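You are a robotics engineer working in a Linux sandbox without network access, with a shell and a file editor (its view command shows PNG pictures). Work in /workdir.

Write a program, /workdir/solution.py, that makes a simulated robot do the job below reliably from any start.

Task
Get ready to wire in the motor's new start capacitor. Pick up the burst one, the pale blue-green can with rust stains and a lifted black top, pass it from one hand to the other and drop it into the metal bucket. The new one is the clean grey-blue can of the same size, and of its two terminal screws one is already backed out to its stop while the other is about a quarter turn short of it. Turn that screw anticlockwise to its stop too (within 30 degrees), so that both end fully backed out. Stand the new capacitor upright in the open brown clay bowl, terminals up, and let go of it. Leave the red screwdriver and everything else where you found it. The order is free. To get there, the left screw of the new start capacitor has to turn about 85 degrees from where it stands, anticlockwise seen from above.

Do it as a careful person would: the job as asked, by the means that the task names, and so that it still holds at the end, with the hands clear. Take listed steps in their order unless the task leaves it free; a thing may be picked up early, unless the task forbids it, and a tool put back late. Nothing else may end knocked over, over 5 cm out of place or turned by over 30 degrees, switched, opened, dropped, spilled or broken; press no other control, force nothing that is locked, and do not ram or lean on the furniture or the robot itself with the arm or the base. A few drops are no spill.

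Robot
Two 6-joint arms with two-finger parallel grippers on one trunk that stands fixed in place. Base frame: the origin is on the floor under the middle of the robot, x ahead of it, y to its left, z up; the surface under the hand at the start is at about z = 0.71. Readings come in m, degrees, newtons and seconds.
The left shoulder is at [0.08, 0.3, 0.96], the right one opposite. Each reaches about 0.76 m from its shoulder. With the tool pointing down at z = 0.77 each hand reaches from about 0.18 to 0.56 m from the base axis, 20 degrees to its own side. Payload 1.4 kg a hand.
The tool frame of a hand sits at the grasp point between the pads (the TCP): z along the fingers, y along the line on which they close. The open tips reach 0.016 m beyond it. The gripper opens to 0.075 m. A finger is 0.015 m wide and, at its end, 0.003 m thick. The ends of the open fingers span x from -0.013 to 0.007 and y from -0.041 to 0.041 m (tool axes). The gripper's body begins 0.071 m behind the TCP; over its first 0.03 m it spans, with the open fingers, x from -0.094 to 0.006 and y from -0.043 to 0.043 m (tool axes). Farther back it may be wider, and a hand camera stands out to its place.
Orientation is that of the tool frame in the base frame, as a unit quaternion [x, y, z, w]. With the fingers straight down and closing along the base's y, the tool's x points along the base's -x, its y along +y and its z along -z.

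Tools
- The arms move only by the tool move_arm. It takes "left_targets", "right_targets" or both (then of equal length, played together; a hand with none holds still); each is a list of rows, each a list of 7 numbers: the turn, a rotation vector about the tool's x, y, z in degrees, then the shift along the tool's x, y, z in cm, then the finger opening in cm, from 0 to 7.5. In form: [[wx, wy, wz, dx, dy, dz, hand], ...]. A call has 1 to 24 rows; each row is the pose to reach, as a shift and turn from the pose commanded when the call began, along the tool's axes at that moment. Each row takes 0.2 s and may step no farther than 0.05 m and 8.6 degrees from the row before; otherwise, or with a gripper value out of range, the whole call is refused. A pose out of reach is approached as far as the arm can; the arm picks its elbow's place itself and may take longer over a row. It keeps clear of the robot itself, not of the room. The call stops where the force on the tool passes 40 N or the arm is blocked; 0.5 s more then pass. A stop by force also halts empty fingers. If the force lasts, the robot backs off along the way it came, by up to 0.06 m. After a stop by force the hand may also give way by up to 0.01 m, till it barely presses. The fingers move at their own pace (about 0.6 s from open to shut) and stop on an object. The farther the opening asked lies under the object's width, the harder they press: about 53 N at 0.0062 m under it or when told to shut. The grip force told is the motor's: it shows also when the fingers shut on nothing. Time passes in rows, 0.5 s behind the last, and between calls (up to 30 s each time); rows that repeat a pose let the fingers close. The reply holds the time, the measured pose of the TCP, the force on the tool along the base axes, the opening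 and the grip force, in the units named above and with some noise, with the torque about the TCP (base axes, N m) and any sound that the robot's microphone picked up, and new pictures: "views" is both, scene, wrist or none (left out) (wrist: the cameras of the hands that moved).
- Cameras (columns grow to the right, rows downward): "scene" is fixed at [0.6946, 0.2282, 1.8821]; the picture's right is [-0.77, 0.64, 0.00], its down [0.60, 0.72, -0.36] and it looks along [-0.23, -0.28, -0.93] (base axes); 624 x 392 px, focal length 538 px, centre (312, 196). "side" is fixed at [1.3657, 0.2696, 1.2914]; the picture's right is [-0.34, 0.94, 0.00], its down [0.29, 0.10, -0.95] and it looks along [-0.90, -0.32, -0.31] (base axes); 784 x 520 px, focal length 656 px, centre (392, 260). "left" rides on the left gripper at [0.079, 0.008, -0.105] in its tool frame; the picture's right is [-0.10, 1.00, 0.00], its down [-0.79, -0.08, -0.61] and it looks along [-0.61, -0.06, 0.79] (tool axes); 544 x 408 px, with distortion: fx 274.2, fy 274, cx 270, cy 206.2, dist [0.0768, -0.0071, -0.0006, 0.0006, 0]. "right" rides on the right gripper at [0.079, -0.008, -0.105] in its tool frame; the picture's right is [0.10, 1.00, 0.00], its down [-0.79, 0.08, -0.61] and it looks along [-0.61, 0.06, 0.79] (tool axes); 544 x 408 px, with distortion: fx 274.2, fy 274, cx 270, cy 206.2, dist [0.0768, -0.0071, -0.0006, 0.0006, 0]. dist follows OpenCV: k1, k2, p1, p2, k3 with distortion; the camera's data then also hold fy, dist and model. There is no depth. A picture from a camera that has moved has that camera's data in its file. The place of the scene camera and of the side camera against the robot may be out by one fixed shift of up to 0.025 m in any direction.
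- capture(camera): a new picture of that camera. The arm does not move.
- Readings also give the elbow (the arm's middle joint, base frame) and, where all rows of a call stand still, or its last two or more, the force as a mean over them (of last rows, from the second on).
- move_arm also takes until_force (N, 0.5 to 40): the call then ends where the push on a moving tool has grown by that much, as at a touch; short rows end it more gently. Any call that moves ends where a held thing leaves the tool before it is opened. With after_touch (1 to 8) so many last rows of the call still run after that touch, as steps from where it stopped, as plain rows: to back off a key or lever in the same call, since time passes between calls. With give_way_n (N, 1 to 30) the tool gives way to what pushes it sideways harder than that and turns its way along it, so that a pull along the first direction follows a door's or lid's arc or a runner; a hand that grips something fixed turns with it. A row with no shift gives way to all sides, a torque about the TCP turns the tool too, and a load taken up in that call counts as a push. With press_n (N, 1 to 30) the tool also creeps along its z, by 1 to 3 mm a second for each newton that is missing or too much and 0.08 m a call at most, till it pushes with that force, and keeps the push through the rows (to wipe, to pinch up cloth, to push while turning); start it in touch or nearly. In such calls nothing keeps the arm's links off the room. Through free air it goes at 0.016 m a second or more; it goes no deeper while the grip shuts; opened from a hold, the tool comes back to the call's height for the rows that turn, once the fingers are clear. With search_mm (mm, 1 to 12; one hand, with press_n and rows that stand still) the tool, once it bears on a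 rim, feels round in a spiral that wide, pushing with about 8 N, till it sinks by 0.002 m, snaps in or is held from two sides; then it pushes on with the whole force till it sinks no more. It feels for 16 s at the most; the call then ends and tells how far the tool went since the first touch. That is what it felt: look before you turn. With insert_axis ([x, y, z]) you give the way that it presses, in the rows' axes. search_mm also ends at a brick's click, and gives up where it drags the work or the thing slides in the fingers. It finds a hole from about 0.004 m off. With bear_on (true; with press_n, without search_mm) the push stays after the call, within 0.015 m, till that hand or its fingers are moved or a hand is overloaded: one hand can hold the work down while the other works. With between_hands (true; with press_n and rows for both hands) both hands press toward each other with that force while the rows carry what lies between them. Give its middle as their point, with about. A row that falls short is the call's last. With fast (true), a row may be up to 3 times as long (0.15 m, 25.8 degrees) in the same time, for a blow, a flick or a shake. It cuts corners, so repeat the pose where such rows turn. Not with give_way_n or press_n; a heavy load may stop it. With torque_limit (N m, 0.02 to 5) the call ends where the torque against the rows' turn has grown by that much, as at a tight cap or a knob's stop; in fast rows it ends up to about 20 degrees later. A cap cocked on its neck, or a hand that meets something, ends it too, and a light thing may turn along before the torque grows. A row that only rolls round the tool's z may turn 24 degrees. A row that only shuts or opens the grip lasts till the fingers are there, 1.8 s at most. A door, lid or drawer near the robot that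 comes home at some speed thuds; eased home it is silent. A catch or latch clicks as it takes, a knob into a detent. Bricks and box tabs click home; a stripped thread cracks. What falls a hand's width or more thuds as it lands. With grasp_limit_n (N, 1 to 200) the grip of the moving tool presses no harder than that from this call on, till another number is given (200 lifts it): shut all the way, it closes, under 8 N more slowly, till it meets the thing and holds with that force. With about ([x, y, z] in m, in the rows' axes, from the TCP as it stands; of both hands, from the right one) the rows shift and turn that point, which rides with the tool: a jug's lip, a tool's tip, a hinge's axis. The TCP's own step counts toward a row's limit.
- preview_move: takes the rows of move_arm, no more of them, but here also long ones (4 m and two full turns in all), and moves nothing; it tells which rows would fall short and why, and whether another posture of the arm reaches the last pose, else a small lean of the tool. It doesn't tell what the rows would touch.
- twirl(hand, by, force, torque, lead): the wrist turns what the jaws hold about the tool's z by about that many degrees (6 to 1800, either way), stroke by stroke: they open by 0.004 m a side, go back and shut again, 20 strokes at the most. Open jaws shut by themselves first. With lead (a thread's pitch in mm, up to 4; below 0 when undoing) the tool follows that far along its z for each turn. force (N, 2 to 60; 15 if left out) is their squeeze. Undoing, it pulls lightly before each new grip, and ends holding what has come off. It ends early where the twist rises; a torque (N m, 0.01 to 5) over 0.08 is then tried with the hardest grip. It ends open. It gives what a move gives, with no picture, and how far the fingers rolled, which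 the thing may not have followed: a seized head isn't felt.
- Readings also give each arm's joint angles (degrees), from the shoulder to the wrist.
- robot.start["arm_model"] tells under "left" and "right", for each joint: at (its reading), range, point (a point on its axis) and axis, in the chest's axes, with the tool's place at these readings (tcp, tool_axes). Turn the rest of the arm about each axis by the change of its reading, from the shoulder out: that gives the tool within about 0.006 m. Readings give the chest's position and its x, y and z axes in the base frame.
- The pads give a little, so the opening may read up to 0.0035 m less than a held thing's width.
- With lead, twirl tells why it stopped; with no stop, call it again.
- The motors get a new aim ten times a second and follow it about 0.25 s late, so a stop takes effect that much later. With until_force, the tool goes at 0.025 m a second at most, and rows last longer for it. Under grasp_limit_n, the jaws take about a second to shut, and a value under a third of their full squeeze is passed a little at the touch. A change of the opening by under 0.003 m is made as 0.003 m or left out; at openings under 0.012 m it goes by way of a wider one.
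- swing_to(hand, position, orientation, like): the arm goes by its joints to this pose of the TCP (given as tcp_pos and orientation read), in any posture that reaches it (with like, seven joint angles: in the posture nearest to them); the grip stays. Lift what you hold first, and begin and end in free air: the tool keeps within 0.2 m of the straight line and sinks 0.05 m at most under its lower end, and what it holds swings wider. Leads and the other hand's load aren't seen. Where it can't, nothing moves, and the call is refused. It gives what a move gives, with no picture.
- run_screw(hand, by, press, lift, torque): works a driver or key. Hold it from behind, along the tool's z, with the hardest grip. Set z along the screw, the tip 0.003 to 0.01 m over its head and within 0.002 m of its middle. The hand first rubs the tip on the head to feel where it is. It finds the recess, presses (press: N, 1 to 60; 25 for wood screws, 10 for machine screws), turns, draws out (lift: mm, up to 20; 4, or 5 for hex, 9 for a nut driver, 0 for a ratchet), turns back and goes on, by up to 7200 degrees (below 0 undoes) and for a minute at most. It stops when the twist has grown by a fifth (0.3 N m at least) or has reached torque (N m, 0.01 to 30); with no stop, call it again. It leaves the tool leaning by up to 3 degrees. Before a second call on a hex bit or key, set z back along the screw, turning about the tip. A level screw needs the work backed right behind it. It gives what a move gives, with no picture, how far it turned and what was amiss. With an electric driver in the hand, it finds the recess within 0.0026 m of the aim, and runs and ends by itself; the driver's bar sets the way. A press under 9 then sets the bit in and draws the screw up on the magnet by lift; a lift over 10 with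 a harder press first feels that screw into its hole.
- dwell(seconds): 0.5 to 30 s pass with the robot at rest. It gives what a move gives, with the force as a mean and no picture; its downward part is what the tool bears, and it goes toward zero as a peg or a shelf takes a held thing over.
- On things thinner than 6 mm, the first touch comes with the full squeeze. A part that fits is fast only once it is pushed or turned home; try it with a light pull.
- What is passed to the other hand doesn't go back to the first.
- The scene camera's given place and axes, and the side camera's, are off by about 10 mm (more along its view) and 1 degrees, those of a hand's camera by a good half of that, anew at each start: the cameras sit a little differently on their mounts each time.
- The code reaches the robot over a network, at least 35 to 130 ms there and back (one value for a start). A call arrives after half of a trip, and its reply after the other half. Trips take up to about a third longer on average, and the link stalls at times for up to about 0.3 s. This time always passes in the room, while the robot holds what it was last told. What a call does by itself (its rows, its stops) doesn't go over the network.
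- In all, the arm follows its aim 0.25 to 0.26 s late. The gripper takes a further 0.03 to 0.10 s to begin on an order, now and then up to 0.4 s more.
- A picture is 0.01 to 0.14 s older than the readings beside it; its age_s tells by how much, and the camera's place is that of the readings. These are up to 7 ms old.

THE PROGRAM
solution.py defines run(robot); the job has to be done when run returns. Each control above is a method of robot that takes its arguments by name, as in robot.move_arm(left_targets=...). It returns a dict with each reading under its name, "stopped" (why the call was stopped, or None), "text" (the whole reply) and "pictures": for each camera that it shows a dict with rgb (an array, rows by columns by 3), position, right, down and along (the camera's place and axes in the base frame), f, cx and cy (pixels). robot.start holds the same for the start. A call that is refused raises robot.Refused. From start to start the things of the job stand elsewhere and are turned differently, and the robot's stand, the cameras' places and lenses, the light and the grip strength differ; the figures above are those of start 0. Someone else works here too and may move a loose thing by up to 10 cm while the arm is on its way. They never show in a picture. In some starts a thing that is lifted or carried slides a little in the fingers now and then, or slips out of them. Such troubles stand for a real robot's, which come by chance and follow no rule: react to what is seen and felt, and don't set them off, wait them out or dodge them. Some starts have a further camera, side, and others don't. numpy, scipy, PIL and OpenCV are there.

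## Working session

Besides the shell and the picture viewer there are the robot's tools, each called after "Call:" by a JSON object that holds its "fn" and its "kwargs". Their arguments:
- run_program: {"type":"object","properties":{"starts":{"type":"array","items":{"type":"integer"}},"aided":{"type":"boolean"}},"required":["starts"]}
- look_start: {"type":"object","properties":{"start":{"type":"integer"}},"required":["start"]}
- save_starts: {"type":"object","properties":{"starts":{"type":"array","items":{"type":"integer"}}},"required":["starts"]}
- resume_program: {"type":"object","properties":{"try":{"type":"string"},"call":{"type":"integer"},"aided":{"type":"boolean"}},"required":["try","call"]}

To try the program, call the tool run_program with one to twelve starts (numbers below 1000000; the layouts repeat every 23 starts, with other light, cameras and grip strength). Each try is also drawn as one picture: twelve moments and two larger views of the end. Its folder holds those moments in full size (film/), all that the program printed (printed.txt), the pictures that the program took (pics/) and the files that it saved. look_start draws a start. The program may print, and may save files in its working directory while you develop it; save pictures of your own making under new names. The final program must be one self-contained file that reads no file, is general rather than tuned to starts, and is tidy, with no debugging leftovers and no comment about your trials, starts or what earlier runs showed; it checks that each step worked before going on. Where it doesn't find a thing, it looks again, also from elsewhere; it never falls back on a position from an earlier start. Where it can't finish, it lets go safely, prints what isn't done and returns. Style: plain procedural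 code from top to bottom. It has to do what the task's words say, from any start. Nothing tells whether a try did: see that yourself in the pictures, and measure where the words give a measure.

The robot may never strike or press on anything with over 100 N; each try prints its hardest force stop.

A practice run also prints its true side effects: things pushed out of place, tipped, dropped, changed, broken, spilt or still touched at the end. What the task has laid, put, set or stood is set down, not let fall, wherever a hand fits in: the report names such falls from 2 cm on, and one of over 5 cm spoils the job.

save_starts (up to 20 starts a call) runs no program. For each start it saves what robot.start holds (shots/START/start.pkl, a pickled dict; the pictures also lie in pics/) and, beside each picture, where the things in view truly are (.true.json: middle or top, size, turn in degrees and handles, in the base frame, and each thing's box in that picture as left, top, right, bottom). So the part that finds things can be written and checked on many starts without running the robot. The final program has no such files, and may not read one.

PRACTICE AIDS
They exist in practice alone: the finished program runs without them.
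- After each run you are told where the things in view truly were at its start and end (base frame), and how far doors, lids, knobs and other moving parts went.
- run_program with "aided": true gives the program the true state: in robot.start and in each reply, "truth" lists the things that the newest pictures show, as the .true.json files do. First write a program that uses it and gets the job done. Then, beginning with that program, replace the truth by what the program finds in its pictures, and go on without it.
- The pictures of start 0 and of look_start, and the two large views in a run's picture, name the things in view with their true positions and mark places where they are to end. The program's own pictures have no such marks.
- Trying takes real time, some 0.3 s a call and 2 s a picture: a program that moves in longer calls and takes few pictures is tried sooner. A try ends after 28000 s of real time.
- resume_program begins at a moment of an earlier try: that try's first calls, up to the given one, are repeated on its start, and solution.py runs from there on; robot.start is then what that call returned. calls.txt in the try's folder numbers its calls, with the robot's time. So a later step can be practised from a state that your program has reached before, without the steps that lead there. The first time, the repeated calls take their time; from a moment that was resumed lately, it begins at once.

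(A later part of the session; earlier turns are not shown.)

```bash
cd /workdir; ls -la . dev dev/src runs 2>/dev/null | head -120; cat dev/src/a.py
```

```text
.:
total 44
drwxr-xr-x  7 agent agent  4096 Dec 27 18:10 .
drwxr-xr-x 22 root  root   4096 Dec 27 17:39 ..
drwxr-xr-x  3 agent agent  4096 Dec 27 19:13 dev
drwxr-xr-x  2 agent agent  4096 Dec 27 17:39 pics
drwxr-xr-x 10 agent agent  4096 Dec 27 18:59 runs
drwxr-xr-x 42 agent agent  4096 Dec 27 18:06 shots
-rw-r--r--  1 agent agent 15519 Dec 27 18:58 solution.py
drwxr-xr-x  3 agent agent  4096 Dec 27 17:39 start0

dev:
total 143848
drwxr-xr-x 3 agent agent      4096 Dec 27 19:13 .
drwxr-xr-x 7 agent agent      4096 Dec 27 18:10 ..
-rw-r--r-- 1 agent agent      4150 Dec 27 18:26 ba.py
-rw-r--r-- 1 agent agent      3866 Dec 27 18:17 base.py
-rw-r--r-- 1 agent agent      1099 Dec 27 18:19 cam.py
-rw-r--r-- 1 agent agent      2000 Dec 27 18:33 canfit.py
-rw-r--r-- 1 agent agent       176 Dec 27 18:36 canx.npy
-rw-r--r-- 1 agent agent       875 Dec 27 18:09 e1.py
-rw-r--r-- 1 agent agent      1507 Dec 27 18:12 e2.py
-rw-r--r-- 1 agent agent       648 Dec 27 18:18 e3.py
-rw-r--r-- 1 agent agent      2335 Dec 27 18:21 e4.py
-rw-r--r-- 1 agent agent      3288 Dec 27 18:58 e5.py
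-rw-r--r-- 1 agent agent      2461 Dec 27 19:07 find.py
-rw-r--r-- 1 agent agent      2412 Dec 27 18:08 kin.py
-rw-r--r-- 1 agent agent       962 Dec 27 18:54 label.b85
-rw-r--r-- 1 agent agent   1252288 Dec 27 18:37 label_full.npy
-rw-r--r-- 1 agent agent   1642494 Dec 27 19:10 m1.png
-rw-r--r-- 1 agent agent   2122465 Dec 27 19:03 m2.png
-rw-r--r-- 1 agent agent      1240 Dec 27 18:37 mklabel.py
-rw-r--r-- 1 agent agent       764 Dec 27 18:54 mktpl.py
-rw-r--r-- 1 agent agent       565 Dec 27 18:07 mont.py
-rw-r--r-- 1 agent agent 142153063 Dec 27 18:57 obs.pkl
-rw-r--r-- 1 agent agent      2616 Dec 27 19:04 plan.py
-rw-r--r-- 1 agent agent       932 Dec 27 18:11 sheet.py
-rw-r--r-- 1 agent agent       253 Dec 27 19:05 shots.py
drwxr-xr-x 2 agent agent      4096 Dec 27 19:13 src
-rw-r--r-- 1 agent agent       976 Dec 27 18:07 summ.py
-rw-r--r-- 1 agent agent      1057 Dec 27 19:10 t.py
-rw-r--r-- 1 agent agent       974 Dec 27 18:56 t2.py
-rw-r--r-- 1 agent agent      8365 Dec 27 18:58 vis.py
-rw-r--r-- 1 agent agent       677 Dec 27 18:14 zoom.py

dev/src:
total 48
drwxr-xr-x 2 agent agent  4096 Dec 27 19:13 .
drwxr-xr-x 3 agent agent  4096 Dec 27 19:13 ..
-rw-r--r-- 1 agent agent 13774 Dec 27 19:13 a.py
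-rw-r--r-- 1 agent agent 22690 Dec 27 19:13 b.py

runs:
total 40
drwxr-xr-x 10 agent agent 4096 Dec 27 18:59 .
drwxr-xr-x  7 agent agent 4096 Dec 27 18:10 ..
drwxr-xr-x  4 agent agent 4096 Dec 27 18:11 003_start0
drwxr-xr-x  4 agent agent 4096 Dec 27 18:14 004_start1
drwxr-xr-x  4 agent agent 4096 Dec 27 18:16 005_start1
drwxr-xr-x  4 agent agent 4096 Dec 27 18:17 006_start1
drwxr-xr-x  4 agent agent 4096 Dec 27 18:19 007_start1
drwxr-xr-x  4 agent agent 4096 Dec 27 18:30 008_start1
drwxr-xr-x  4 agent agent 4096 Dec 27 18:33 008_start8
drwxr-xr-x  4 agent agent 4096 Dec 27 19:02 009_start1
"""Bin the burst capacitor, back out the new one's left screw and stand the new one in the bowl.

Lengths are in metres and angles in degrees; poses are 4x4 matrices in the base frame.
A can's frame sits in the middle of its body: x towards the terminals, z through the label.
The dict `job` holds the robot, what it was last told and where things were last seen.
A step that fails one of its checks raises RuntimeError and is begun again.
"""

import base64
import itertools
import zlib

import cv2
import numpy as np
from numpy.linalg import inv, norm
from scipy.optimize import least_squares
from scipy.spatial.transform import Rotation

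UP = np.array([0.0, 0.0, 1.0])
TABLE = 0.71
HANDS = ("left", "right")

# The things of the job.
CAN_RADIUS = 0.025
CAN_HALF = 0.0495
CAN_PROFILE = [(-CAN_HALF, 0.022), (-0.0465, 0.025), (0.0465, 0.025), (CAN_HALF, 0.0225)]
LEFT_SCREW = np.array([0.064, 0.0095, 0.004])  # top of its head, in the can's frame
RIMS = {"bowl": (TABLE + 0.076, (0.054, 0.061)), "bucket": (TABLE + 0.258, (0.131, 0.139))}
BOWL_DEPTH = 0.066

# One of the two like blocks of print on the new can: 96 x 76 cells of 0.5 mm, two bits of ink each.
LABEL = (
@LABEL@
)
LABEL_CELL = 0.0005
LABEL_ARC = 0.0201  # radians round the can for each cell
LABEL_START = -0.043

# The hand, in its tool frame; a finger's y counts from its pad.
OPEN = 0.075
FINGERTIP = np.array([0.0065, 0.0015, 0.0155])
FINGER = np.array([
    [0.007, 0.0, 0.016], [-0.005, 0.003, 0.016], [0.007, 0.008, -0.006], [-0.03, 0.0, -0.015],
    [0.004, 0.02, -0.035], [0.003, 0.031, -0.06], [0.003, 0.0, -0.06], [-0.09, 0.0, -0.055],
    [-0.09, 0.02, -0.06]])
PALM = np.array([
    [0.006, 0.05, -0.1], [-0.094, 0.05, -0.1], [0.04, 0.005, -0.122], [0.068, 0.02, -0.112],
    [0.088, 0.02, -0.098], [0.098, 0.02, -0.118], [-0.02, 0.025, -0.18], [-0.07, 0.025, -0.18]])
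WRIST = np.array([-0.0445, 0.0, -0.1666])
JOINTS = [0, 1, 3, 4, 5, 6]

# Places that suit the arms: where they wait, where the screw is turned, where the hands meet.
PARKING = {"left": ([0.24, 0.46, 1.06], 45, 25), "right": ([0.30, -0.42, 0.90], -25, 0)}
WORK_SPOT = np.array([0.385, -0.19, TABLE + CAN_RADIUS])
WORK_YAW = 15
MEETINGS = [([0.40, -0.17, 0.815], 40), ([0.37, -0.20, 0.815], 50)]

# The bench as a grid, for looking at pictures from above.
CELL = 0.004
GRID = np.stack(np.meshgrid(np.arange(0.16, 1.0, CELL), np.arange(-0.62, 0.68, CELL),
                            indexing="ij"), -1)


# ---------------------------------------------------------------- geometry

def unit(vector):
    return vector / (norm(vector, axis=-1, keepdims=True) + 1e-12)


def shifted(vector):
    pose = np.eye(4)
    pose[:3, 3] = vector
    return pose


def turned(vector):
    pose = np.eye(4)
    pose[:3, :3] = cv2.Rodrigues(np.radians(np.array(vector, float)))[0]
    return pose


def frame(position, axes):
    """The pose with these x, y and z axes, made exactly square."""
    u, _, v = np.linalg.svd(np.array(axes, float).T)
    pose = shifted(position)
    pose[:3, :3] = u @ v
    return pose


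def frame_along(position, x, roughly_z):
    y = unit(np.cross(roughly_z, x))
    return frame(position, [unit(x), y, np.cross(unit(x), y)])


def place(pose):
    return pose[:3, 3]


def apply(pose, points):
    return points @ pose[:3, :3].T + place(pose)


def turn_between(a, b):
    """The rotation vector from a to b, in a's axes."""
    return np.degrees(Rotation.from_matrix(a[:3, :3].T @ b[:3, :3]).as_rotvec())


def turn_onto(a, b):
    """The least turn that lays direction a along direction b."""
    return turned(unit(np.cross(a, b)) * np.degrees(np.arctan2(norm(np.cross(a, b)), a @ b)))


def heading(vector):
    return np.degrees(np.arctan2(vector[1], vector[0]))


def wrapped(angle):
    return (angle + 180) % 360 - 180


def pointing(position, yaw, pitch):
    """A tool pose: fingers down, leaning by pitch towards the heading yaw, camera behind."""
    return shifted(position) @ turned(UP * yaw) @ turned([0, 180 - pitch, 0])


def lifted(pose, height):
    return shifted(UP * height) @ pose


def backed(tool, distance):
    return tool @ shifted([0, 0, -distance])


def circle(radius, count):
    """Points round the z axis."""
    angles = np.linspace(0, 2 * np.pi, count, endpoint=False)
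    return radius * np.c_[np.cos(angles), np.sin(angles), np.zeros(count)]


def can_points(count):
    return np.concatenate([circle(r, count)[:, ::-1] + [x, 0, 0] for x, r in CAN_PROFILE])


def both_sides(points, opening=0.0):
    points = points + [0, opening / 2, 0]
    return np.array([points * [1, -1, 1], points])


# ---------------------------------------------------------------- the arms' reach

def arm_model(start, hand):
    model = start["arm_model"][hand]
    chest = frame(start["chest position"], start["chest axes"])
    limits = np.array(model["range"], float)[JOINTS] + [3, -3]
    limits[2, 0] = max(limits[2, 0], 22)  # keep the elbow a little bent
    return {"at": np.array(model["at"])[JOINTS], "limits": limits,
            "points": apply(chest, np.array(model["point"])[JOINTS]),
            "axes": unit(np.array(model["axis"])[JOINTS]) @ chest[:3, :3].T,
            "tool": chest @ frame(model["tcp"], model["tool_axes"])}


def forward(arm, joints):
    """The tool's pose and each joint's point and axis at these angles."""
    pose, points, axes = np.eye(4), [], []
    for point, axis, angle in zip(arm["points"], arm["axes"], joints - arm["at"]):
        points.append(apply(pose, point))
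        axes.append(pose[:3, :3] @ axis)
        turn = turned(axis * angle)
        turn[:3, 3] = point - turn[:3, :3] @ point
        pose = pose @ turn
    return pose @ arm["tool"], np.array(points), np.array(axes)


def inverse(arm, tool):
    """The joint angles that reach this pose, or None."""
    base, (low, high) = arm["points"][0], arm["limits"].T
    swing = heading(apply(tool, WRIST) - base) - heading(apply(arm["tool"], WRIST) - base)
    joints = np.array([arm["at"][0] + swing * arm["axes"][0, 2], 40, 90, 0, 90, 0])
    for _ in range(25):
        now, points, axes = forward(arm, joints)
        miss = np.r_[apply(tool, WRIST) - apply(now, WRIST),
                     0.1 * now[:3, :3] @ np.radians(turn_between(now, tool))]
        if norm(miss) < 1e-4:
            return joints if low[5] < joints[5] < high[5] else None
        rates = np.c_[np.cross(axes, apply(now, WRIST) - points), 0.1 * axes]
        step = np.degrees(np.linalg.solve(rates @ rates.T + 1e-6 * np.eye(6), rates @ miss))
        joints = wrapped(joints + np.clip(step, -40, 40))
        joints[:5] = np.clip(joints[:5], low[:5], high[:5])
    return None


def outwards(job, hand, point):
    """The level direction from the hand's shoulder to a point."""
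    return unit((point - job["arm"][hand]["points"][0]) * [1, 1, 0])


def clearance(job, hand, joints, opening, load=None, target=None):
    """The room to spare between the arm, with its load, and everything but its target."""
    tool, links, _ = forward(job["arm"][hand], joints)
    points = np.r_[both_sides(FINGER, opening).reshape(-1, 3), both_sides(PALM).reshape(-1, 3)]
    if load is not None:
        points = np.r_[points, apply(load, np.r_[can_points(8), [[0.072, 0, 0]]])]
    links = np.linspace(links[2:5], links[3:6], 5).reshape(-1, 3)
    girth = np.r_[np.zeros(len(points)), np.full(len(links), 0.04)]
    points = np.r_[apply(tool, points), links]
    gaps = [points[:, 2] - TABLE - 0.003]
    for name, pose in job["seen"].items():
        if name == target:
            continue
        local = apply(inv(pose), points)
        if name in RIMS:
            side = norm(local[:, :2], axis=1) - RIMS[name][1][1] - 0.1 * np.minimum(local[:, 2], 0)
            gaps.append(np.maximum(side, local[:, 2]) - (0.025 if name == "bucket" else 0.005))
        else:
            local[:, 0] -= np.clip(local[:, 0], -0.04, 0.05)
            gaps.append(norm(local, axis=1) - CAN_RADIUS - 0.006)
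    return (np.array(gaps) - girth).min()


def reachable(job, hand, tools, opening=OPEN, target=None):
    for tool in tools:
        joints = inverse(job["arm"][hand], tool)
        if joints is None or clearance(job, hand, joints, opening, target=target) < 0:
            return False
    return True


def first_reachable(job, hand, tools, purpose):
    for tool in tools:
        if reachable(job, hand, [tool]):
            return tool
    raise RuntimeError(f"the {hand} hand can't get to where it would {purpose}")


# ---------------------------------------------------------------- moving

def tool_pose(job, hand):
    reply = job["reply"]
    axes = Rotation.from_quat(reply[hand + "_orientation"]).as_matrix().T
    return frame(reply[hand + "_tcp_pos"], axes)


def joint_angles(job, hand):
    return np.array(job["reply"][hand + "_joint angles"])[JOINTS]


def opening_of(job, hand):
    return job["reply"][hand + "_opening"]


def follow(job, hand, path, step=0.04, turn=8, rest=1, **options):
    """Play straight lines through the poses of path. Tells whether an asked-for touch ended it."""
    poses, last = [], job["aim"][hand]
    for target in path:
        shift, spin = place(target) - place(last), turn_between(last, target)
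        count = int(max(norm(shift) / step, norm(spin) / turn)) + 1
        poses += [shifted(shift * k / count) @ last @ turned(spin * k / count)
                  for k in range(1, count + 1)]
        last = target
    poses += [last] * rest
    for first in range(0, len(poses), 24):
        aim, part = job["aim"][hand], poses[first:first + 24]
        rows = [np.r_[turn_between(aim, pose), 100 * place(inv(aim) @ pose),
                      100 * job["grip"][hand]].tolist() for pose in part]
        reply = job["reply"] = job["robot"].move_arm(**{hand + "_targets": rows}, **options)
        job["aim"][hand] = part[-1]
        stopped = reply["stopped"]
        if stopped and "until_force" in options and "as was asked" in stopped:
            job["aim"][hand] = lifted(aim, place(tool_pose(job, hand))[2] - place(aim)[2])
            return True
        if stopped or "out of reach" in reply["text"]:
            job["aim"][hand] = tool_pose(job, hand)
        if stopped:
            raise RuntimeError(stopped)
    return False


def reach(job, hand, goal, step=0.02, tolerance=0.002):
    """Go straight to goal, then make up for the soft joints until the readings agree."""
    follow(job, hand, [goal], step)
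    for _ in range(3):
        miss = place(goal) - place(tool_pose(job, hand))
        if norm(miss) < tolerance:
            return
        if norm(miss) > 0.035:
            break
        follow(job, hand, [shifted(miss) @ job["aim"][hand]], step, rest=2)
    if norm(place(goal) - place(tool_pose(job, hand))) > 0.01:
        raise RuntimeError(f"the {hand} hand was held back on its way")


def rise(job, hand, height, step=0.02):
    """Lift the hand straight up from where it is, as far as the arm allows."""
    now = tool_pose(job, hand)
    for part in (1, 0.8, 0.6, 0.4, 0.2):
        goal = lifted(job["aim"][hand], place(now)[2] - place(job["aim"][hand])[2] + height * part)
        if inverse(job["arm"][hand], goal) is not None:
            follow(job, hand, [goal], step)
            return


def joint_path(corners):
    path = []
    for a, b in zip(corners, corners[1:]):
        path += list(np.linspace(a, b, int(np.abs(b - a).max() / 5) + 2)[1:])
    return path


def travel(job, hand, goal):
    """Go to goal by the joints, over the shortest of some routes that clears everything."""
    arm, load = job["arm"][hand], job["held"][hand]
    start, end = joint_angles(job, hand), inverse(arm, goal)
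    if end is None:
        raise RuntimeError(f"a pose is out of the {hand} arm's reach")

    def room(joints):
        return clearance(job, hand, joints, job["grip"][hand], load)

    def ways_up(joints):
        tool = forward(arm, joints)[0]
        ways = [inverse(arm, lifted(tool, height)) for height in (0.05, 0.12, 0.25)]
        ways += [np.array([joints[0], -5, 100, 10, 90, joints[5]])]
        return [[]] + [[way] for way in ways if way is not None]

    routes = [joint_path([start, *a, *b, end]) for a in ways_up(start) for b in ways_up(end)]
    needed = min(0.02, room(start) - 0.002, room(end) - 0.002)
    for route in sorted(routes, key=len):
        if all(room(joints) > needed for joints in route):
            follow(job, hand, [forward(arm, joints)[0] for joints in route[:-1]] + [goal])
            return
    raise RuntimeError(f"no clear way for the {hand} arm")


def park(job, hand):
    spot = pointing(*PARKING[hand])
    if norm(place(spot) - place(job["aim"][hand])) > 0.01:
        travel(job, hand, spot)


def set_grip(job, hand, opening, force=200):
    job["grip"][hand] = opening
    follow(job, hand, [], rest=6, grasp_limit_n=force)
    return opening_of(job, hand)


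def holds_can(job, hand):
    return job["grip"][hand] == 0 and 0.043 < opening_of(job, hand) < 0.055


def let_go(job, hand):
    job["held"][hand] = None
    if set_grip(job, hand, OPEN) < 0.065:
        raise RuntimeError(f"the {hand} hand didn't open")


def lower(job, hand, height):
    """Lower the held can until it bears on something, which is expected at this tool height."""
    for _ in range(5):
        before = place(tool_pose(job, hand))[2]
        drop = max(before - height, 0) + 0.025
        touched = follow(job, hand, [lifted(job["aim"][hand], -drop)], 0.004, until_force=6)
        after = place(tool_pose(job, hand))[2]
        if after < height + 0.008 and (touched or before - after < 0.004):
            return
        if before - after < 0.002 or after < height - 0.015:
            break
    raise RuntimeError("the can didn't come to rest at the height that it should")
```

```bash
cd /workdir; cat dev/src/b.py
```

```text
# ---------------------------------------------------------------- cameras

def camera_pose(picture):
    return frame(picture["position"], [picture["right"], picture["down"], picture["along"]])


def project(cam, points):
    local = apply(inv(cam["pose"]), points)
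    x, y = np.moveaxis(np.clip(local[..., :2] / np.maximum(local[..., 2:], 1e-3), -2, 2), -1, 0)
    k1, k2, p1, p2, k3 = cam["distortion"]
    r = x * x + y * y
    gain = 1 + r * (k1 + r * (k2 + r * k3))
    return cam["centre"] + cam["focal"] * np.stack(
        [x * gain + 2 * p1 * x * y + p2 * (r + 2 * x * x),
         y * gain + 2 * p2 * x * y + p1 * (r + 2 * y * y)], -1)


def sample(image, pixels):
    pixels = pixels.astype(np.float32)
    return cv2.remap(image, pixels[..., 0], pixels[..., 1], cv2.INTER_LINEAR, borderValue=0)


def visible(cam, pixels):
    return sample(cam["clear"], pixels) > 0.99


def cover(cam, points, margin, value=0):
    """Mark the part of the picture that these points span as hidden."""
    hull = cv2.convexHull(project(cam, points).round().astype(np.int32))
    cv2.fillConvexPoly(cam["clear"], hull, value)
    cv2.polylines(cam["clear"], [hull], True, value, 2 * int(margin) + 1)


def view(job, name):
    """A new picture with its corrected camera, and the robot's own parts marked as hidden."""
    picture = job["robot"].capture(camera=name)["pictures"][name]
    rgb = np.asarray(picture["rgb"], np.float32)
    cam = {"pose": camera_pose(picture), "rgb": rgb, "log": np.log(rgb + 12),
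           "clear": np.ones(rgb.shape[:2], np.float32),
           "focal": np.array([picture["f"], picture.get("fy", picture["f"])]),
           "centre": np.array([picture["cx"], picture["cy"]]),
           "distortion": picture.get("dist", np.zeros(5))}
    if name in HANDS:
        tool = cam["tool"] = cam["pose"] @ inv(job["mount"][name])
        cam["pose"] = shifted(tool[:3, :3] @ job["offset"][name]) @ cam["pose"]
        for finger in both_sides(FINGER, opening_of(job, name)):
            cover(cam, apply(tool, finger), 4)
        cam["clear"][int(project(cam, apply(tool, np.array([0.006, 0, -0.06])))[1]):] = 0
        return cam
    cam["pose"] = shifted(job["offset"][name]) @ cam["pose"]
    scale = cam["focal"][0] / (place(cam["pose"])[2] - 1.0)
    for hand in HANDS:
        tool, links, _ = forward(job["arm"][hand], joint_angles(job, hand))
        for k in range(1, 5):
            cover(cam, links[k:k + 2], 0.05 * scale)
        for part in (both_sides(FINGER, opening_of(job, hand)), both_sides(PALM)):
            cover(cam, apply(tool, part.reshape(-1, 3)), 0.008 * scale)
        if job["held"][hand] is not None:
            cover(cam, apply(tool @ job["held"][hand], can_points(8)), 0.005 * scale)
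    return cam


def find_fingertip(shade, pixel):
    """The topmost point of the dark finger near this pixel."""
    zoom = 4
    x, y = np.round(pixel).astype(int) - [28, 36]
    window = cv2.resize(shade[y:y + 80, x:x + 56], None, fx=zoom, fy=zoom,
                        interpolation=cv2.INTER_CUBIC)
    dark = window <= (1 + np.percentile(window, 3)) / 2
    _, parts, sizes, _ = cv2.connectedComponentsWithStats(dark.astype(np.uint8))
    rows, columns = np.nonzero(parts == sizes[1:, cv2.CC_STAT_AREA].argmax() + 1)
    top = rows < rows.min() + 2 * zoom
    return np.array([x, y]) + (np.array([columns[top].mean(), rows[top].mean()]) + 0.5) / zoom - 0.5


def calibrate(job, hand, tool):
    """Find where the hand's camera really sits, from the fingertips at two openings."""
    for sideways in (0, -0.03, 0.03, -0.06):
        travel(job, hand, shifted([abs(sideways), sideways, 0]) @ tool)
        shots = []
        for opening in (0.016, OPEN):
            tips = both_sides(FINGERTIP, set_grip(job, hand, opening))
            cam = view(job, hand)
            shots.append((cam, apply(cam["tool"], tips), cam["rgb"].mean(2) + 5))
        found = []
        for (cam, tips, grey), (_, _, other) in zip(shots, shots[::-1]):
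            change = grey / other / np.median((grey / other)[:140])
            shade = np.minimum(np.maximum(change, grey / np.median(grey[100:150])), 1)
            found.append([find_fingertip(shade, pixel) for pixel in project(cam, tips)])

        def miss(x):
            return np.ravel([project(dict(cam, pose=shifted(cam["tool"][:3, :3] @ x[:3] / 1000)
                                          @ cam["pose"] @ turned(UP * x[3])), tips) - pixels
                             for (cam, tips, _), pixels in zip(shots, found)])

        fit = least_squares(miss, np.zeros(4))
        trace("calibrate", hand, fit.x, fit.fun)
        if np.abs(fit.fun).max() < 1.2 and norm(fit.x[:3]) < 35:
            job["offset"][hand] = job["offset"][hand] + fit.x[:3] / 1000
            return
    raise RuntimeError(f"the {hand} camera can't make out its fingertips")


# ---------------------------------------------------------------- fitting shapes to pictures

def vertex(before, at, after):
    """Where the parabola through three samples peaks, from the middle one."""
    return np.clip(0.5 * (before - after) / np.minimum(before - 2 * at + after, -1e-6), -1, 1)


def normals(pixels):
    along = unit(np.roll(pixels, -1, 0) - np.roll(pixels, 1, 0))
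    return np.c_[along[:, 1], -along[:, 0]]


def find_edges(cam, pixels, across, span, blue, contrast):
    """The best edge within span pixels across each point: its place, if found, if in sight.

    An edge scores by how much bluer its inside is and by its plain contrast, with these weights.
    """
    steps = np.arange(-span - 2, span + 2.1, 0.5)
    lines = pixels[:, None] + steps[:, None] * across[:, None]
    along = across[:, None, ::-1] * [1, -1]
    colours = sum(sample(cam["log"], lines + k * along) for k in (-1.5, -0.5, 0.5, 1.5)) / 4
    colours = (colours[:, :-2] + colours[:, 1:-1] + colours[:, 2:]) / 3
    change = colours[:, :-4] - colours[:, 4:]
    clear = visible(cam, lines)
    score = blue * (change[..., 2] - change[..., 0]) + contrast * np.minimum(norm(change, axis=2), 1)
    score *= clear[:, :-6] & clear[:, 6:]
    best = (score * np.exp(-0.2 * (steps[3:-3] / span) ** 2)).argmax(1).clip(1, score.shape[1] - 2)
    before, at, after = (score[np.arange(len(best)), best + k] for k in (-1, 0, 1))
    offset = steps[best + 3] + 0.5 * vertex(before, at, after)
    in_sight = clear[:, np.abs(steps) < 2.6].all(1)
    return pixels + offset[:, None] * across, in_sight & (at > 0.04), in_sight


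def adjust(cam, pose, points, pixels, across, slack):
    """Move the pose so that its points fall on the pixels, measured along across."""
    def moved(x):
        return shifted(x[:3] / 100) @ pose @ turned(x[3:] * 6)

    def miss(x):
        return ((project(cam, apply(moved(x), points)) - pixels) * across).sum(1)

    x = np.zeros(6)
    rates = np.array([miss(probe / 100) - miss(x) for probe in np.eye(6)]).T * 100
    for _ in range(8):
        off = miss(x)
        weighted = rates.T / (slack ** 2 + off ** 2)
        x -= np.linalg.solve(weighted @ rates + np.eye(6), weighted @ off + x)
    return moved(x), np.abs(miss(x))


def can_outline(cam, can):
    """Points of the can that lie on its outline, their pixels and the outward directions."""
    points = can_points(72)
    local = apply(inv(cam["pose"]) @ can, points)
    flat = local[:, :2] / np.maximum(local[:, 2:], 1e-3)
    hull = cv2.convexHull(flat.astype(np.float32), returnPoints=False)[:, 0]
    corners = points[np.r_[hull, hull[0]]]
    way = np.r_[0, np.cumsum(norm(np.diff(corners, axis=0), axis=1))]
    even = np.linspace(0, way[-1], 120, endpoint=False)
    points = np.stack([np.interp(even, way, corners[:, k]) for k in range(3)], 1)
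    pixels = project(cam, apply(can, points))
    return points, pixels, normals(pixels)


def fit_outline(cam, can, spans):
    """Fit the can to its outline. Gives its pose and the share of the outline that agrees."""
    for span in spans:
        points, pixels, across = can_outline(cam, can)
        edges, found, in_sight = find_edges(cam, pixels, across, span, 1, 0.12 if span < 8 else 0)
        if found.sum() < 20:
            return can, 0
        can, miss = adjust(cam, can, points[found], edges[found], across[found], max(span / 4, 0.7))
    return can, (miss < 1.2).sum() / max(in_sight.sum(), 50)


def fit_rim(cam, pose, radii):
    """Fit a rim's two edges. Gives its pose and the share of them that agrees."""
    points = np.concatenate([circle(radius, 60) for radius in radii])
    for span in (3, 3, 2, 2):
        pixels = project(cam, apply(pose, points))
        across = np.r_[normals(pixels[:60]), normals(pixels[60:])]
        edges, found, in_sight = find_edges(cam, pixels, across, span, 0, 0.6)
        if found.sum() < 30:
            return pose, 0
        pose, miss = adjust(cam, pose, points[found], edges[found], across[found], 0.7)
    return pose, (miss < 0.8).sum() / max(in_sight.sum(), 80)


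def label_ink():
    """The whole label, unrolled: rows run round the can, columns along it."""
    packed = np.frombuffer(zlib.decompress(base64.b85decode(LABEL)), np.uint8)
    block = ((packed[:, None] >> np.array([6, 4, 2, 0])) & 3).reshape(96, 76).astype(np.float32)
    first, second, upper = (np.pad(block / 3, ((0, 0), (k, 78 - k))) for k in (0, 1, 78))
    return cv2.GaussianBlur((first + second) / 2 + upper, (0, 0), 0.7)


def label_point(row, column):
    angle, x = np.broadcast_arrays((row - 47.5) * LABEL_ARC, LABEL_START + LABEL_CELL * column)
    return np.stack([x, CAN_RADIUS * np.sin(angle), CAN_RADIUS * np.cos(angle)], -1)


def unroll(cam, can, rows, columns):
    """The ink seen on the can's side, over the label and so many cells beyond; where it's seen."""
    points = label_point(np.arange(-rows, 96 + rows)[:, None], np.arange(-columns, 154 + columns))
    pixels = project(cam, apply(can, points))
    eye = place(inv(can) @ cam["pose"])
    facing = (unit(points * [0, 1, 1]) * unit(eye - points)).sum(-1)
    seen = (facing > 0.3) & visible(cam, pixels) & (np.abs(points[..., 0] + 0.0035) < 0.042)
    grey = sample(cam["rgb"], pixels)[..., 1]
    paper = cv2.morphologyEx(cv2.blur(grey, (2, 2)), cv2.MORPH_CLOSE, np.ones((1, 23)))
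    return np.clip(1 - grey / (cv2.blur(paper, (15, 1)) + 5), 0, 1) * seen, seen


def match_label(cam, can, label):
    """Look for the label all round the can. Gives the best likeness and the pose that it means."""
    rows, columns = 157, 24
    ink, seen = unroll(cam, can, rows, columns)
    ink, label = cv2.GaussianBlur(ink, (0, 0), 1.3) * seen, cv2.GaussianBlur(label, (0, 0), 1.3)
    seen, ones = seen.astype(np.float32), np.ones_like(label)

    def sums(a, b):
        return cv2.matchTemplate(a, b, cv2.TM_CCORR)

    count, a, b = sums(seen, ones) + 1, sums(ink, ones), sums(seen, label)
    spread = (sums(ink * ink, ones) - a * a / count) * (sums(seen, label * label) - b * b / count)
    likeness = (sums(ink, label) - a * b / count) / np.sqrt(np.maximum(spread, 1))
    likeness *= np.sqrt(np.clip(count / 4000, 0, 1))
    row, column = np.unravel_index(likeness.argmax(), likeness.shape)
    return likeness[row, column], (can @ shifted([(column - columns) * LABEL_CELL, 0, 0])
                                   @ turned([np.degrees((rows - row) * LABEL_ARC), 0, 0]))


def label_marks(cam, can, label, span):
    """Points of the label and the pixels where the print round them is found."""
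    ink, seen = unroll(cam, can, span, span)
    points, found, size = [], [], 24
    for row, column in itertools.product(range(0, 73, 12), range(0, 131, 13)):
        patch = label[row:row + size, column:column + size]
        if patch.std() < 0.06 or seen[row + span:, column + span:][:size, :size].mean() < 0.99:
            continue
        window = ink[row:row + size + 2 * span, column:column + size + 2 * span]
        score = cv2.matchTemplate(window, patch, cv2.TM_CCOEFF_NORMED)
        i, j = np.unravel_index(score.argmax(), score.shape)
        if score[i, j] > 0.55 and 0 < i < 2 * span and 0 < j < 2 * span:
            middle = np.array([row, column]) + (size - 1) / 2
            off = [i + vertex(*score[i - 1:i + 2, j]), j + vertex(*score[i, j - 1:j + 2])]
            points.append(label_point(*middle))
            found.append(label_point(*(middle + off - span)))
    return np.reshape(points, (-1, 3)), project(cam, apply(can, np.reshape(found, (-1, 3))))


def read_label(cam, can):
    """The new can's exact pose from its label, either way round, or None if it doesn't show."""
    label = label_ink()
    likeness, can = max((match_label(cam, can @ turned(UP * flip), label) for flip in (0, 180)),
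                        key=lambda match: match[0])
    if likeness < 0.55:
        trace("label unlike", likeness)
        return None
    for span in (6, 4, 3):
        marks, pixels = label_marks(cam, can, label, span)
        if len(marks) < 8:
            trace("label few marks", likeness, len(marks))
            return None
        points, outline, across = can_outline(cam, can)
        edges, found, _ = find_edges(cam, outline, across, 3, 1, 0.12)
        can, miss = adjust(cam, can, np.r_[marks, marks, points[found]],
                           np.r_[pixels, pixels, edges[found]],
                           np.r_[np.repeat(np.eye(2), len(marks), 0), 0.3 * across[found]], 0.3)
    trace("label", likeness, len(marks), np.median(miss[:2 * len(marks)]))
    return can if np.median(miss[:2 * len(marks)]) < 0.35 else None


def ends_of(cam, can):
    """The can's pose with its label out of sight: the end with the black top shows the way."""
    eye = place(cam["pose"]) - place(can)
    axis = can[:3, 0] * np.sign(can[:3, 0] @ eye)
    can = frame_along(place(can), axis, -eye)
    end = circle(0.012, 16)[:, ::-1] + [CAN_HALF, 0, 0]
    side = np.linspace([-0.03, 0, -CAN_RADIUS], [0.04, 0, -CAN_RADIUS], 16)
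    end, side = np.median(sample(cam["rgb"], project(cam, apply(can, np.array([end, side])))), (1, 2))
    trace("ends", end, side)
    return can if end < 0.45 * side else can @ turned(UP * 180)


def slot_angle(cam, can):
    """How far the left screw's slot is from lying along the can, and how clearly it shows."""
    angles = np.arange(-90, 90, 5)
    strip = np.stack(np.meshgrid(np.linspace(-0.0024, 0.0024, 9), np.arange(-8, 9) * 0.0003, [0]),
                     -1)[:, :, 0]
    depths = []
    for angle in angles:
        points = apply(can @ shifted(LEFT_SCREW) @ turned(UP * angle), strip)
        grey = sample(cam["log"], project(cam, points)).mean(2)
        depths.append(np.percentile((grey[:-8] + grey[8:]) / 2 - grey[4:-4], 30, axis=1).max())
    return angles[np.argmax(depths)], max(depths)


# ---------------------------------------------------------------- finding things

def from_above(cam, height):
    pixels = project(cam, np.dstack([GRID, np.full(GRID.shape[:2], height)]))
    return sample(cam["log"], pixels), visible(cam, pixels)


def filtered(image, kernel):
    return cv2.filter2D(image.astype(np.float32), -1, kernel.astype(np.float32),
                        borderType=cv2.BORDER_CONSTANT)


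def bench_colour(cam):
    colours, seen = from_above(cam, TABLE)
    near = seen & (GRID[..., 0] > 0.28) & (GRID[..., 0] < 0.8) & (np.abs(GRID[..., 1]) < 0.4)
    colours = colours[near & (colours.max(2) < 5.55)]
    if len(colours) < 50:
        return np.median(cam["log"], (0, 1))
    return np.median(colours[colours[:, 1] >= np.median(colours[:, 1])], 0)


def find_rim(cam, name, near=None, within=0.15, lift=0.0):
    """The best circle of the rim's size: how much of it is an edge, and its pose."""
    height, radii = RIMS[name]
    colours, seen = from_above(cam, height + lift)
    seen = cv2.erode(seen.astype(np.float32), np.ones((4, 4)))
    gx, gy = np.gradient(cv2.GaussianBlur(colours, (0, 0), 0.6), axis=(0, 1))
    weight = seen / ((gx * gx + gy * gy).sum(2) + 0.004)
    cells = int(radii[1] / CELL) + 3
    x, y = np.mgrid[-cells:cells + 1, -cells:cells + 1] * CELL
    ring = sum(np.exp(-0.5 * ((np.hypot(x, y) - radius) / 0.003) ** 2) for radius in radii)
    ring, twice = ring / ring.sum(), 2 * np.arctan2(y, x)
    score = (filtered((gx * gx - gy * gy).sum(2) * weight, ring * np.cos(twice))
             + filtered(2 * (gx * gy).sum(2) * weight, ring * np.sin(twice)))
    score /= np.maximum(filtered(seen, ring), 0.85 if near is None else 0.45)
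    if near is not None:
        score *= norm(GRID - place(near)[:2], axis=2) < within
    i, j = np.array(np.unravel_index(score[1:-1, 1:-1].argmax(), np.subtract(score.shape, 2))) + 1
    off = CELL * np.array([vertex(*score[i - 1:i + 2, j]), vertex(*score[i, j - 1:j + 2])])
    return score[i, j], shifted(np.r_[GRID[i, j] + off, height + lift])


def blue_patches(cam, count):
    """The poses of lying cans that would best explain the bluish patches on the bench."""
    colours, seen = from_above(cam, TABLE + 0.032)
    colours = colours - bench_colour(cam)
    blue = (np.clip(colours[..., 2] - colours[..., 0], 0, 0.35)
            * np.clip((colours[..., 1] + 0.9) / 0.4, 0, 1) * seen)
    x, y = np.mgrid[-22:23, -22:23] * CELL
    yaws, scores = np.arange(0, 180, 15), []
    for yaw in np.radians(yaws):
        u, v = np.abs([x * np.cos(yaw) + y * np.sin(yaw), y * np.cos(yaw) - x * np.sin(yaw)])
        inner = (u < 0.046) & (v < 0.022)
        outer = (u < 0.075) & (v < 0.046) & ((u > 0.058) | (v > 0.03))
        scores.append(filtered(blue, inner / inner.sum() - outer / outer.sum()))
    best, yaw, cans = np.max(scores, 0), yaws[np.argmax(scores, 0)], []
    while len(cans) < count and best.max() > 0.05:
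        cell = np.unravel_index(best.argmax(), best.shape)
        cans.append(shifted(np.r_[GRID[cell], TABLE + CAN_RADIUS]) @ turned(UP * yaw[cell]))
        best[norm(GRID - GRID[cell], axis=2) < 0.045] = 0
    return cans


def can_tint(cam, can):
    """How much bluer and how much greener than the bench the can is."""
    facing = frame_along(place(can), can[:3, 0], place(cam["pose"]) - place(can))
    spots = np.stack(np.meshgrid(np.linspace(-0.04, 0.04, 17), np.linspace(-0.015, 0.015, 7), [0.02]),
                     -1)[:, :, 0]
    pixels = project(cam, apply(facing, spots))
    colours = sample(cam["log"], pixels)[visible(cam, pixels)] - bench_colour(cam)
    if len(colours) < 10:
        return 0.0, 0.0
    blue, green = colours @ [-1, 0, 1], colours @ [-0.5, 1, -0.5]
    paint = blue >= np.median(blue)
    return np.median(blue[paint]), np.median(green[paint])


def upright(position):
    return frame_along(np.r_[position[:2], TABLE + CAN_HALF], UP, [-1, 0, 0])


def identify(job, cam, name, can):
    """The full pose of this fitted can if it is the named one, else None."""
    blue, green = can_tint(cam, can)
    labelled = read_label(cam, can)
    trace("identify", name, blue, green, labelled is not None)
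    if labelled is not None:
        return labelled if name == "new" else None
    if blue < 0.08 or (green > 0.022) != (name == "burst"):
        return None
    return ends_of(cam, can)


def measure_can(job, hand, name, guess):
    """The named can's pose as the hand's camera sees it, near the guess or anywhere, or None."""
    cam = view(job, hand)
    if "bowl" in job["seen"]:
        hide_bowl_wall(cam, job["seen"]["bowl"])
    patches = blue_patches(cam, 3)
    for start in [guess] + patches + [upright(place(patch)) for patch in patches]:
        can, share = max((fit_outline(cam, start, spans) for spans in ((6, 3, 2), (20, 12, 6, 3, 2))),
                         key=lambda fit: fit[1])
        trace("outline", name, place(start), place(can), share)
        if share > 0.6 and -0.01 < place(can)[2] - TABLE < 0.11:
            can = identify(job, cam, name, can)
            if can is not None:
                return can
    return None


def hide_bowl_wall(cam, bowl):
    """Mark the bowl's near wall as hiding what is behind it."""
    clear, (inner, outer) = cam["clear"].copy(), RIMS["bowl"][1]
    if apply(inv(cam["pose"]), place(bowl))[2] > 0.1:
        wall = np.r_[circle(outer, 24), circle(0.045, 24) - UP * (RIMS["bowl"][0] - TABLE)]
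        cover(cam, apply(bowl, wall), 0)
        cover(cam, apply(bowl, circle(inner - 0.004, 24)), 0, value=1)
        cam["clear"] *= clear


def measure_held(job, hand):
    """Bring up to date how the can sits between the fingers."""
    if not holds_can(job, hand):
        raise RuntimeError(f"the {hand} hand doesn't hold the can")
    cam = view(job, hand)
    held = job["held"][hand]
    starts = [cam["tool"] @ turned([0, pivot, 0]) @ held for pivot in (0, 12, -12)]
    for start, spans in itertools.product(starts, ((6, 3, 2), (24, 12, 6, 3, 2))):
        can, share = fit_outline(cam, start, spans)
        labelled = read_label(cam, can) if job["holding"] == "new" else None
        now = inv(cam["tool"]) @ (can if labelled is None else labelled)
        between_pads = abs(place(now)[1]) < 0.005 and abs(now[1, 0]) < 0.12
        trace("held", hand, share, place(now), now[:3, 0], place(held), held[:3, 0])
        if between_pads and now[:3, 0] @ held[:3, 0] > 0.5 and (share > 0.6 or labelled is not None):
            job["held"][hand] = now
            return


def survey_rim(job, name):
    """Find the bowl or the bucket with the scene camera; move the arms aside if they hide it."""
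    for aside in (None, "left", "right"):
        if aside:
            park(job, aside)
        score, rim = find_rim(view(job, "scene"), name)
        trace("survey", name, score, place(rim))
        if score > 0.42:
            job["seen"][name] = rim
            return rim
    raise RuntimeError(f"the {name} can't be seen")


def rim_stayed(job, name):
    """Whether the scene camera still shows the rim where it was, with the arm over it."""
    score, rim = find_rim(view(job, "scene"), name, near=job["seen"][name])
    trace("stayed", name, score, place(rim) - place(job["seen"][name]))
    return score > 0.3 and norm((place(rim) - place(job["seen"][name]))[:2]) < 0.012


def survey_cans(job, name):
    """Where the scene camera sees cans lying, the most like the named one first."""
    cam = view(job, "scene")
    if "bucket" in job["seen"]:
        cover(cam, apply(job["seen"]["bucket"], np.r_[circle(0.145, 24), circle(0.1, 24) - UP * 0.26]), 1)
    ranked = []
    for can in blue_patches(cam, 6):
        share, (blue, green) = fit_outline(cam, can, (3, 2, 2))[1], can_tint(cam, can)
        trace("patch", place(can), share, blue, green)
        if share > 0.7 and blue > 0.12:
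            ranked.append((share - 15 * abs(green - (0.036 if name == "burst" else 0.005)), can))
    return [can for _, can in sorted(ranked, key=lambda entry: -entry[0])]
```

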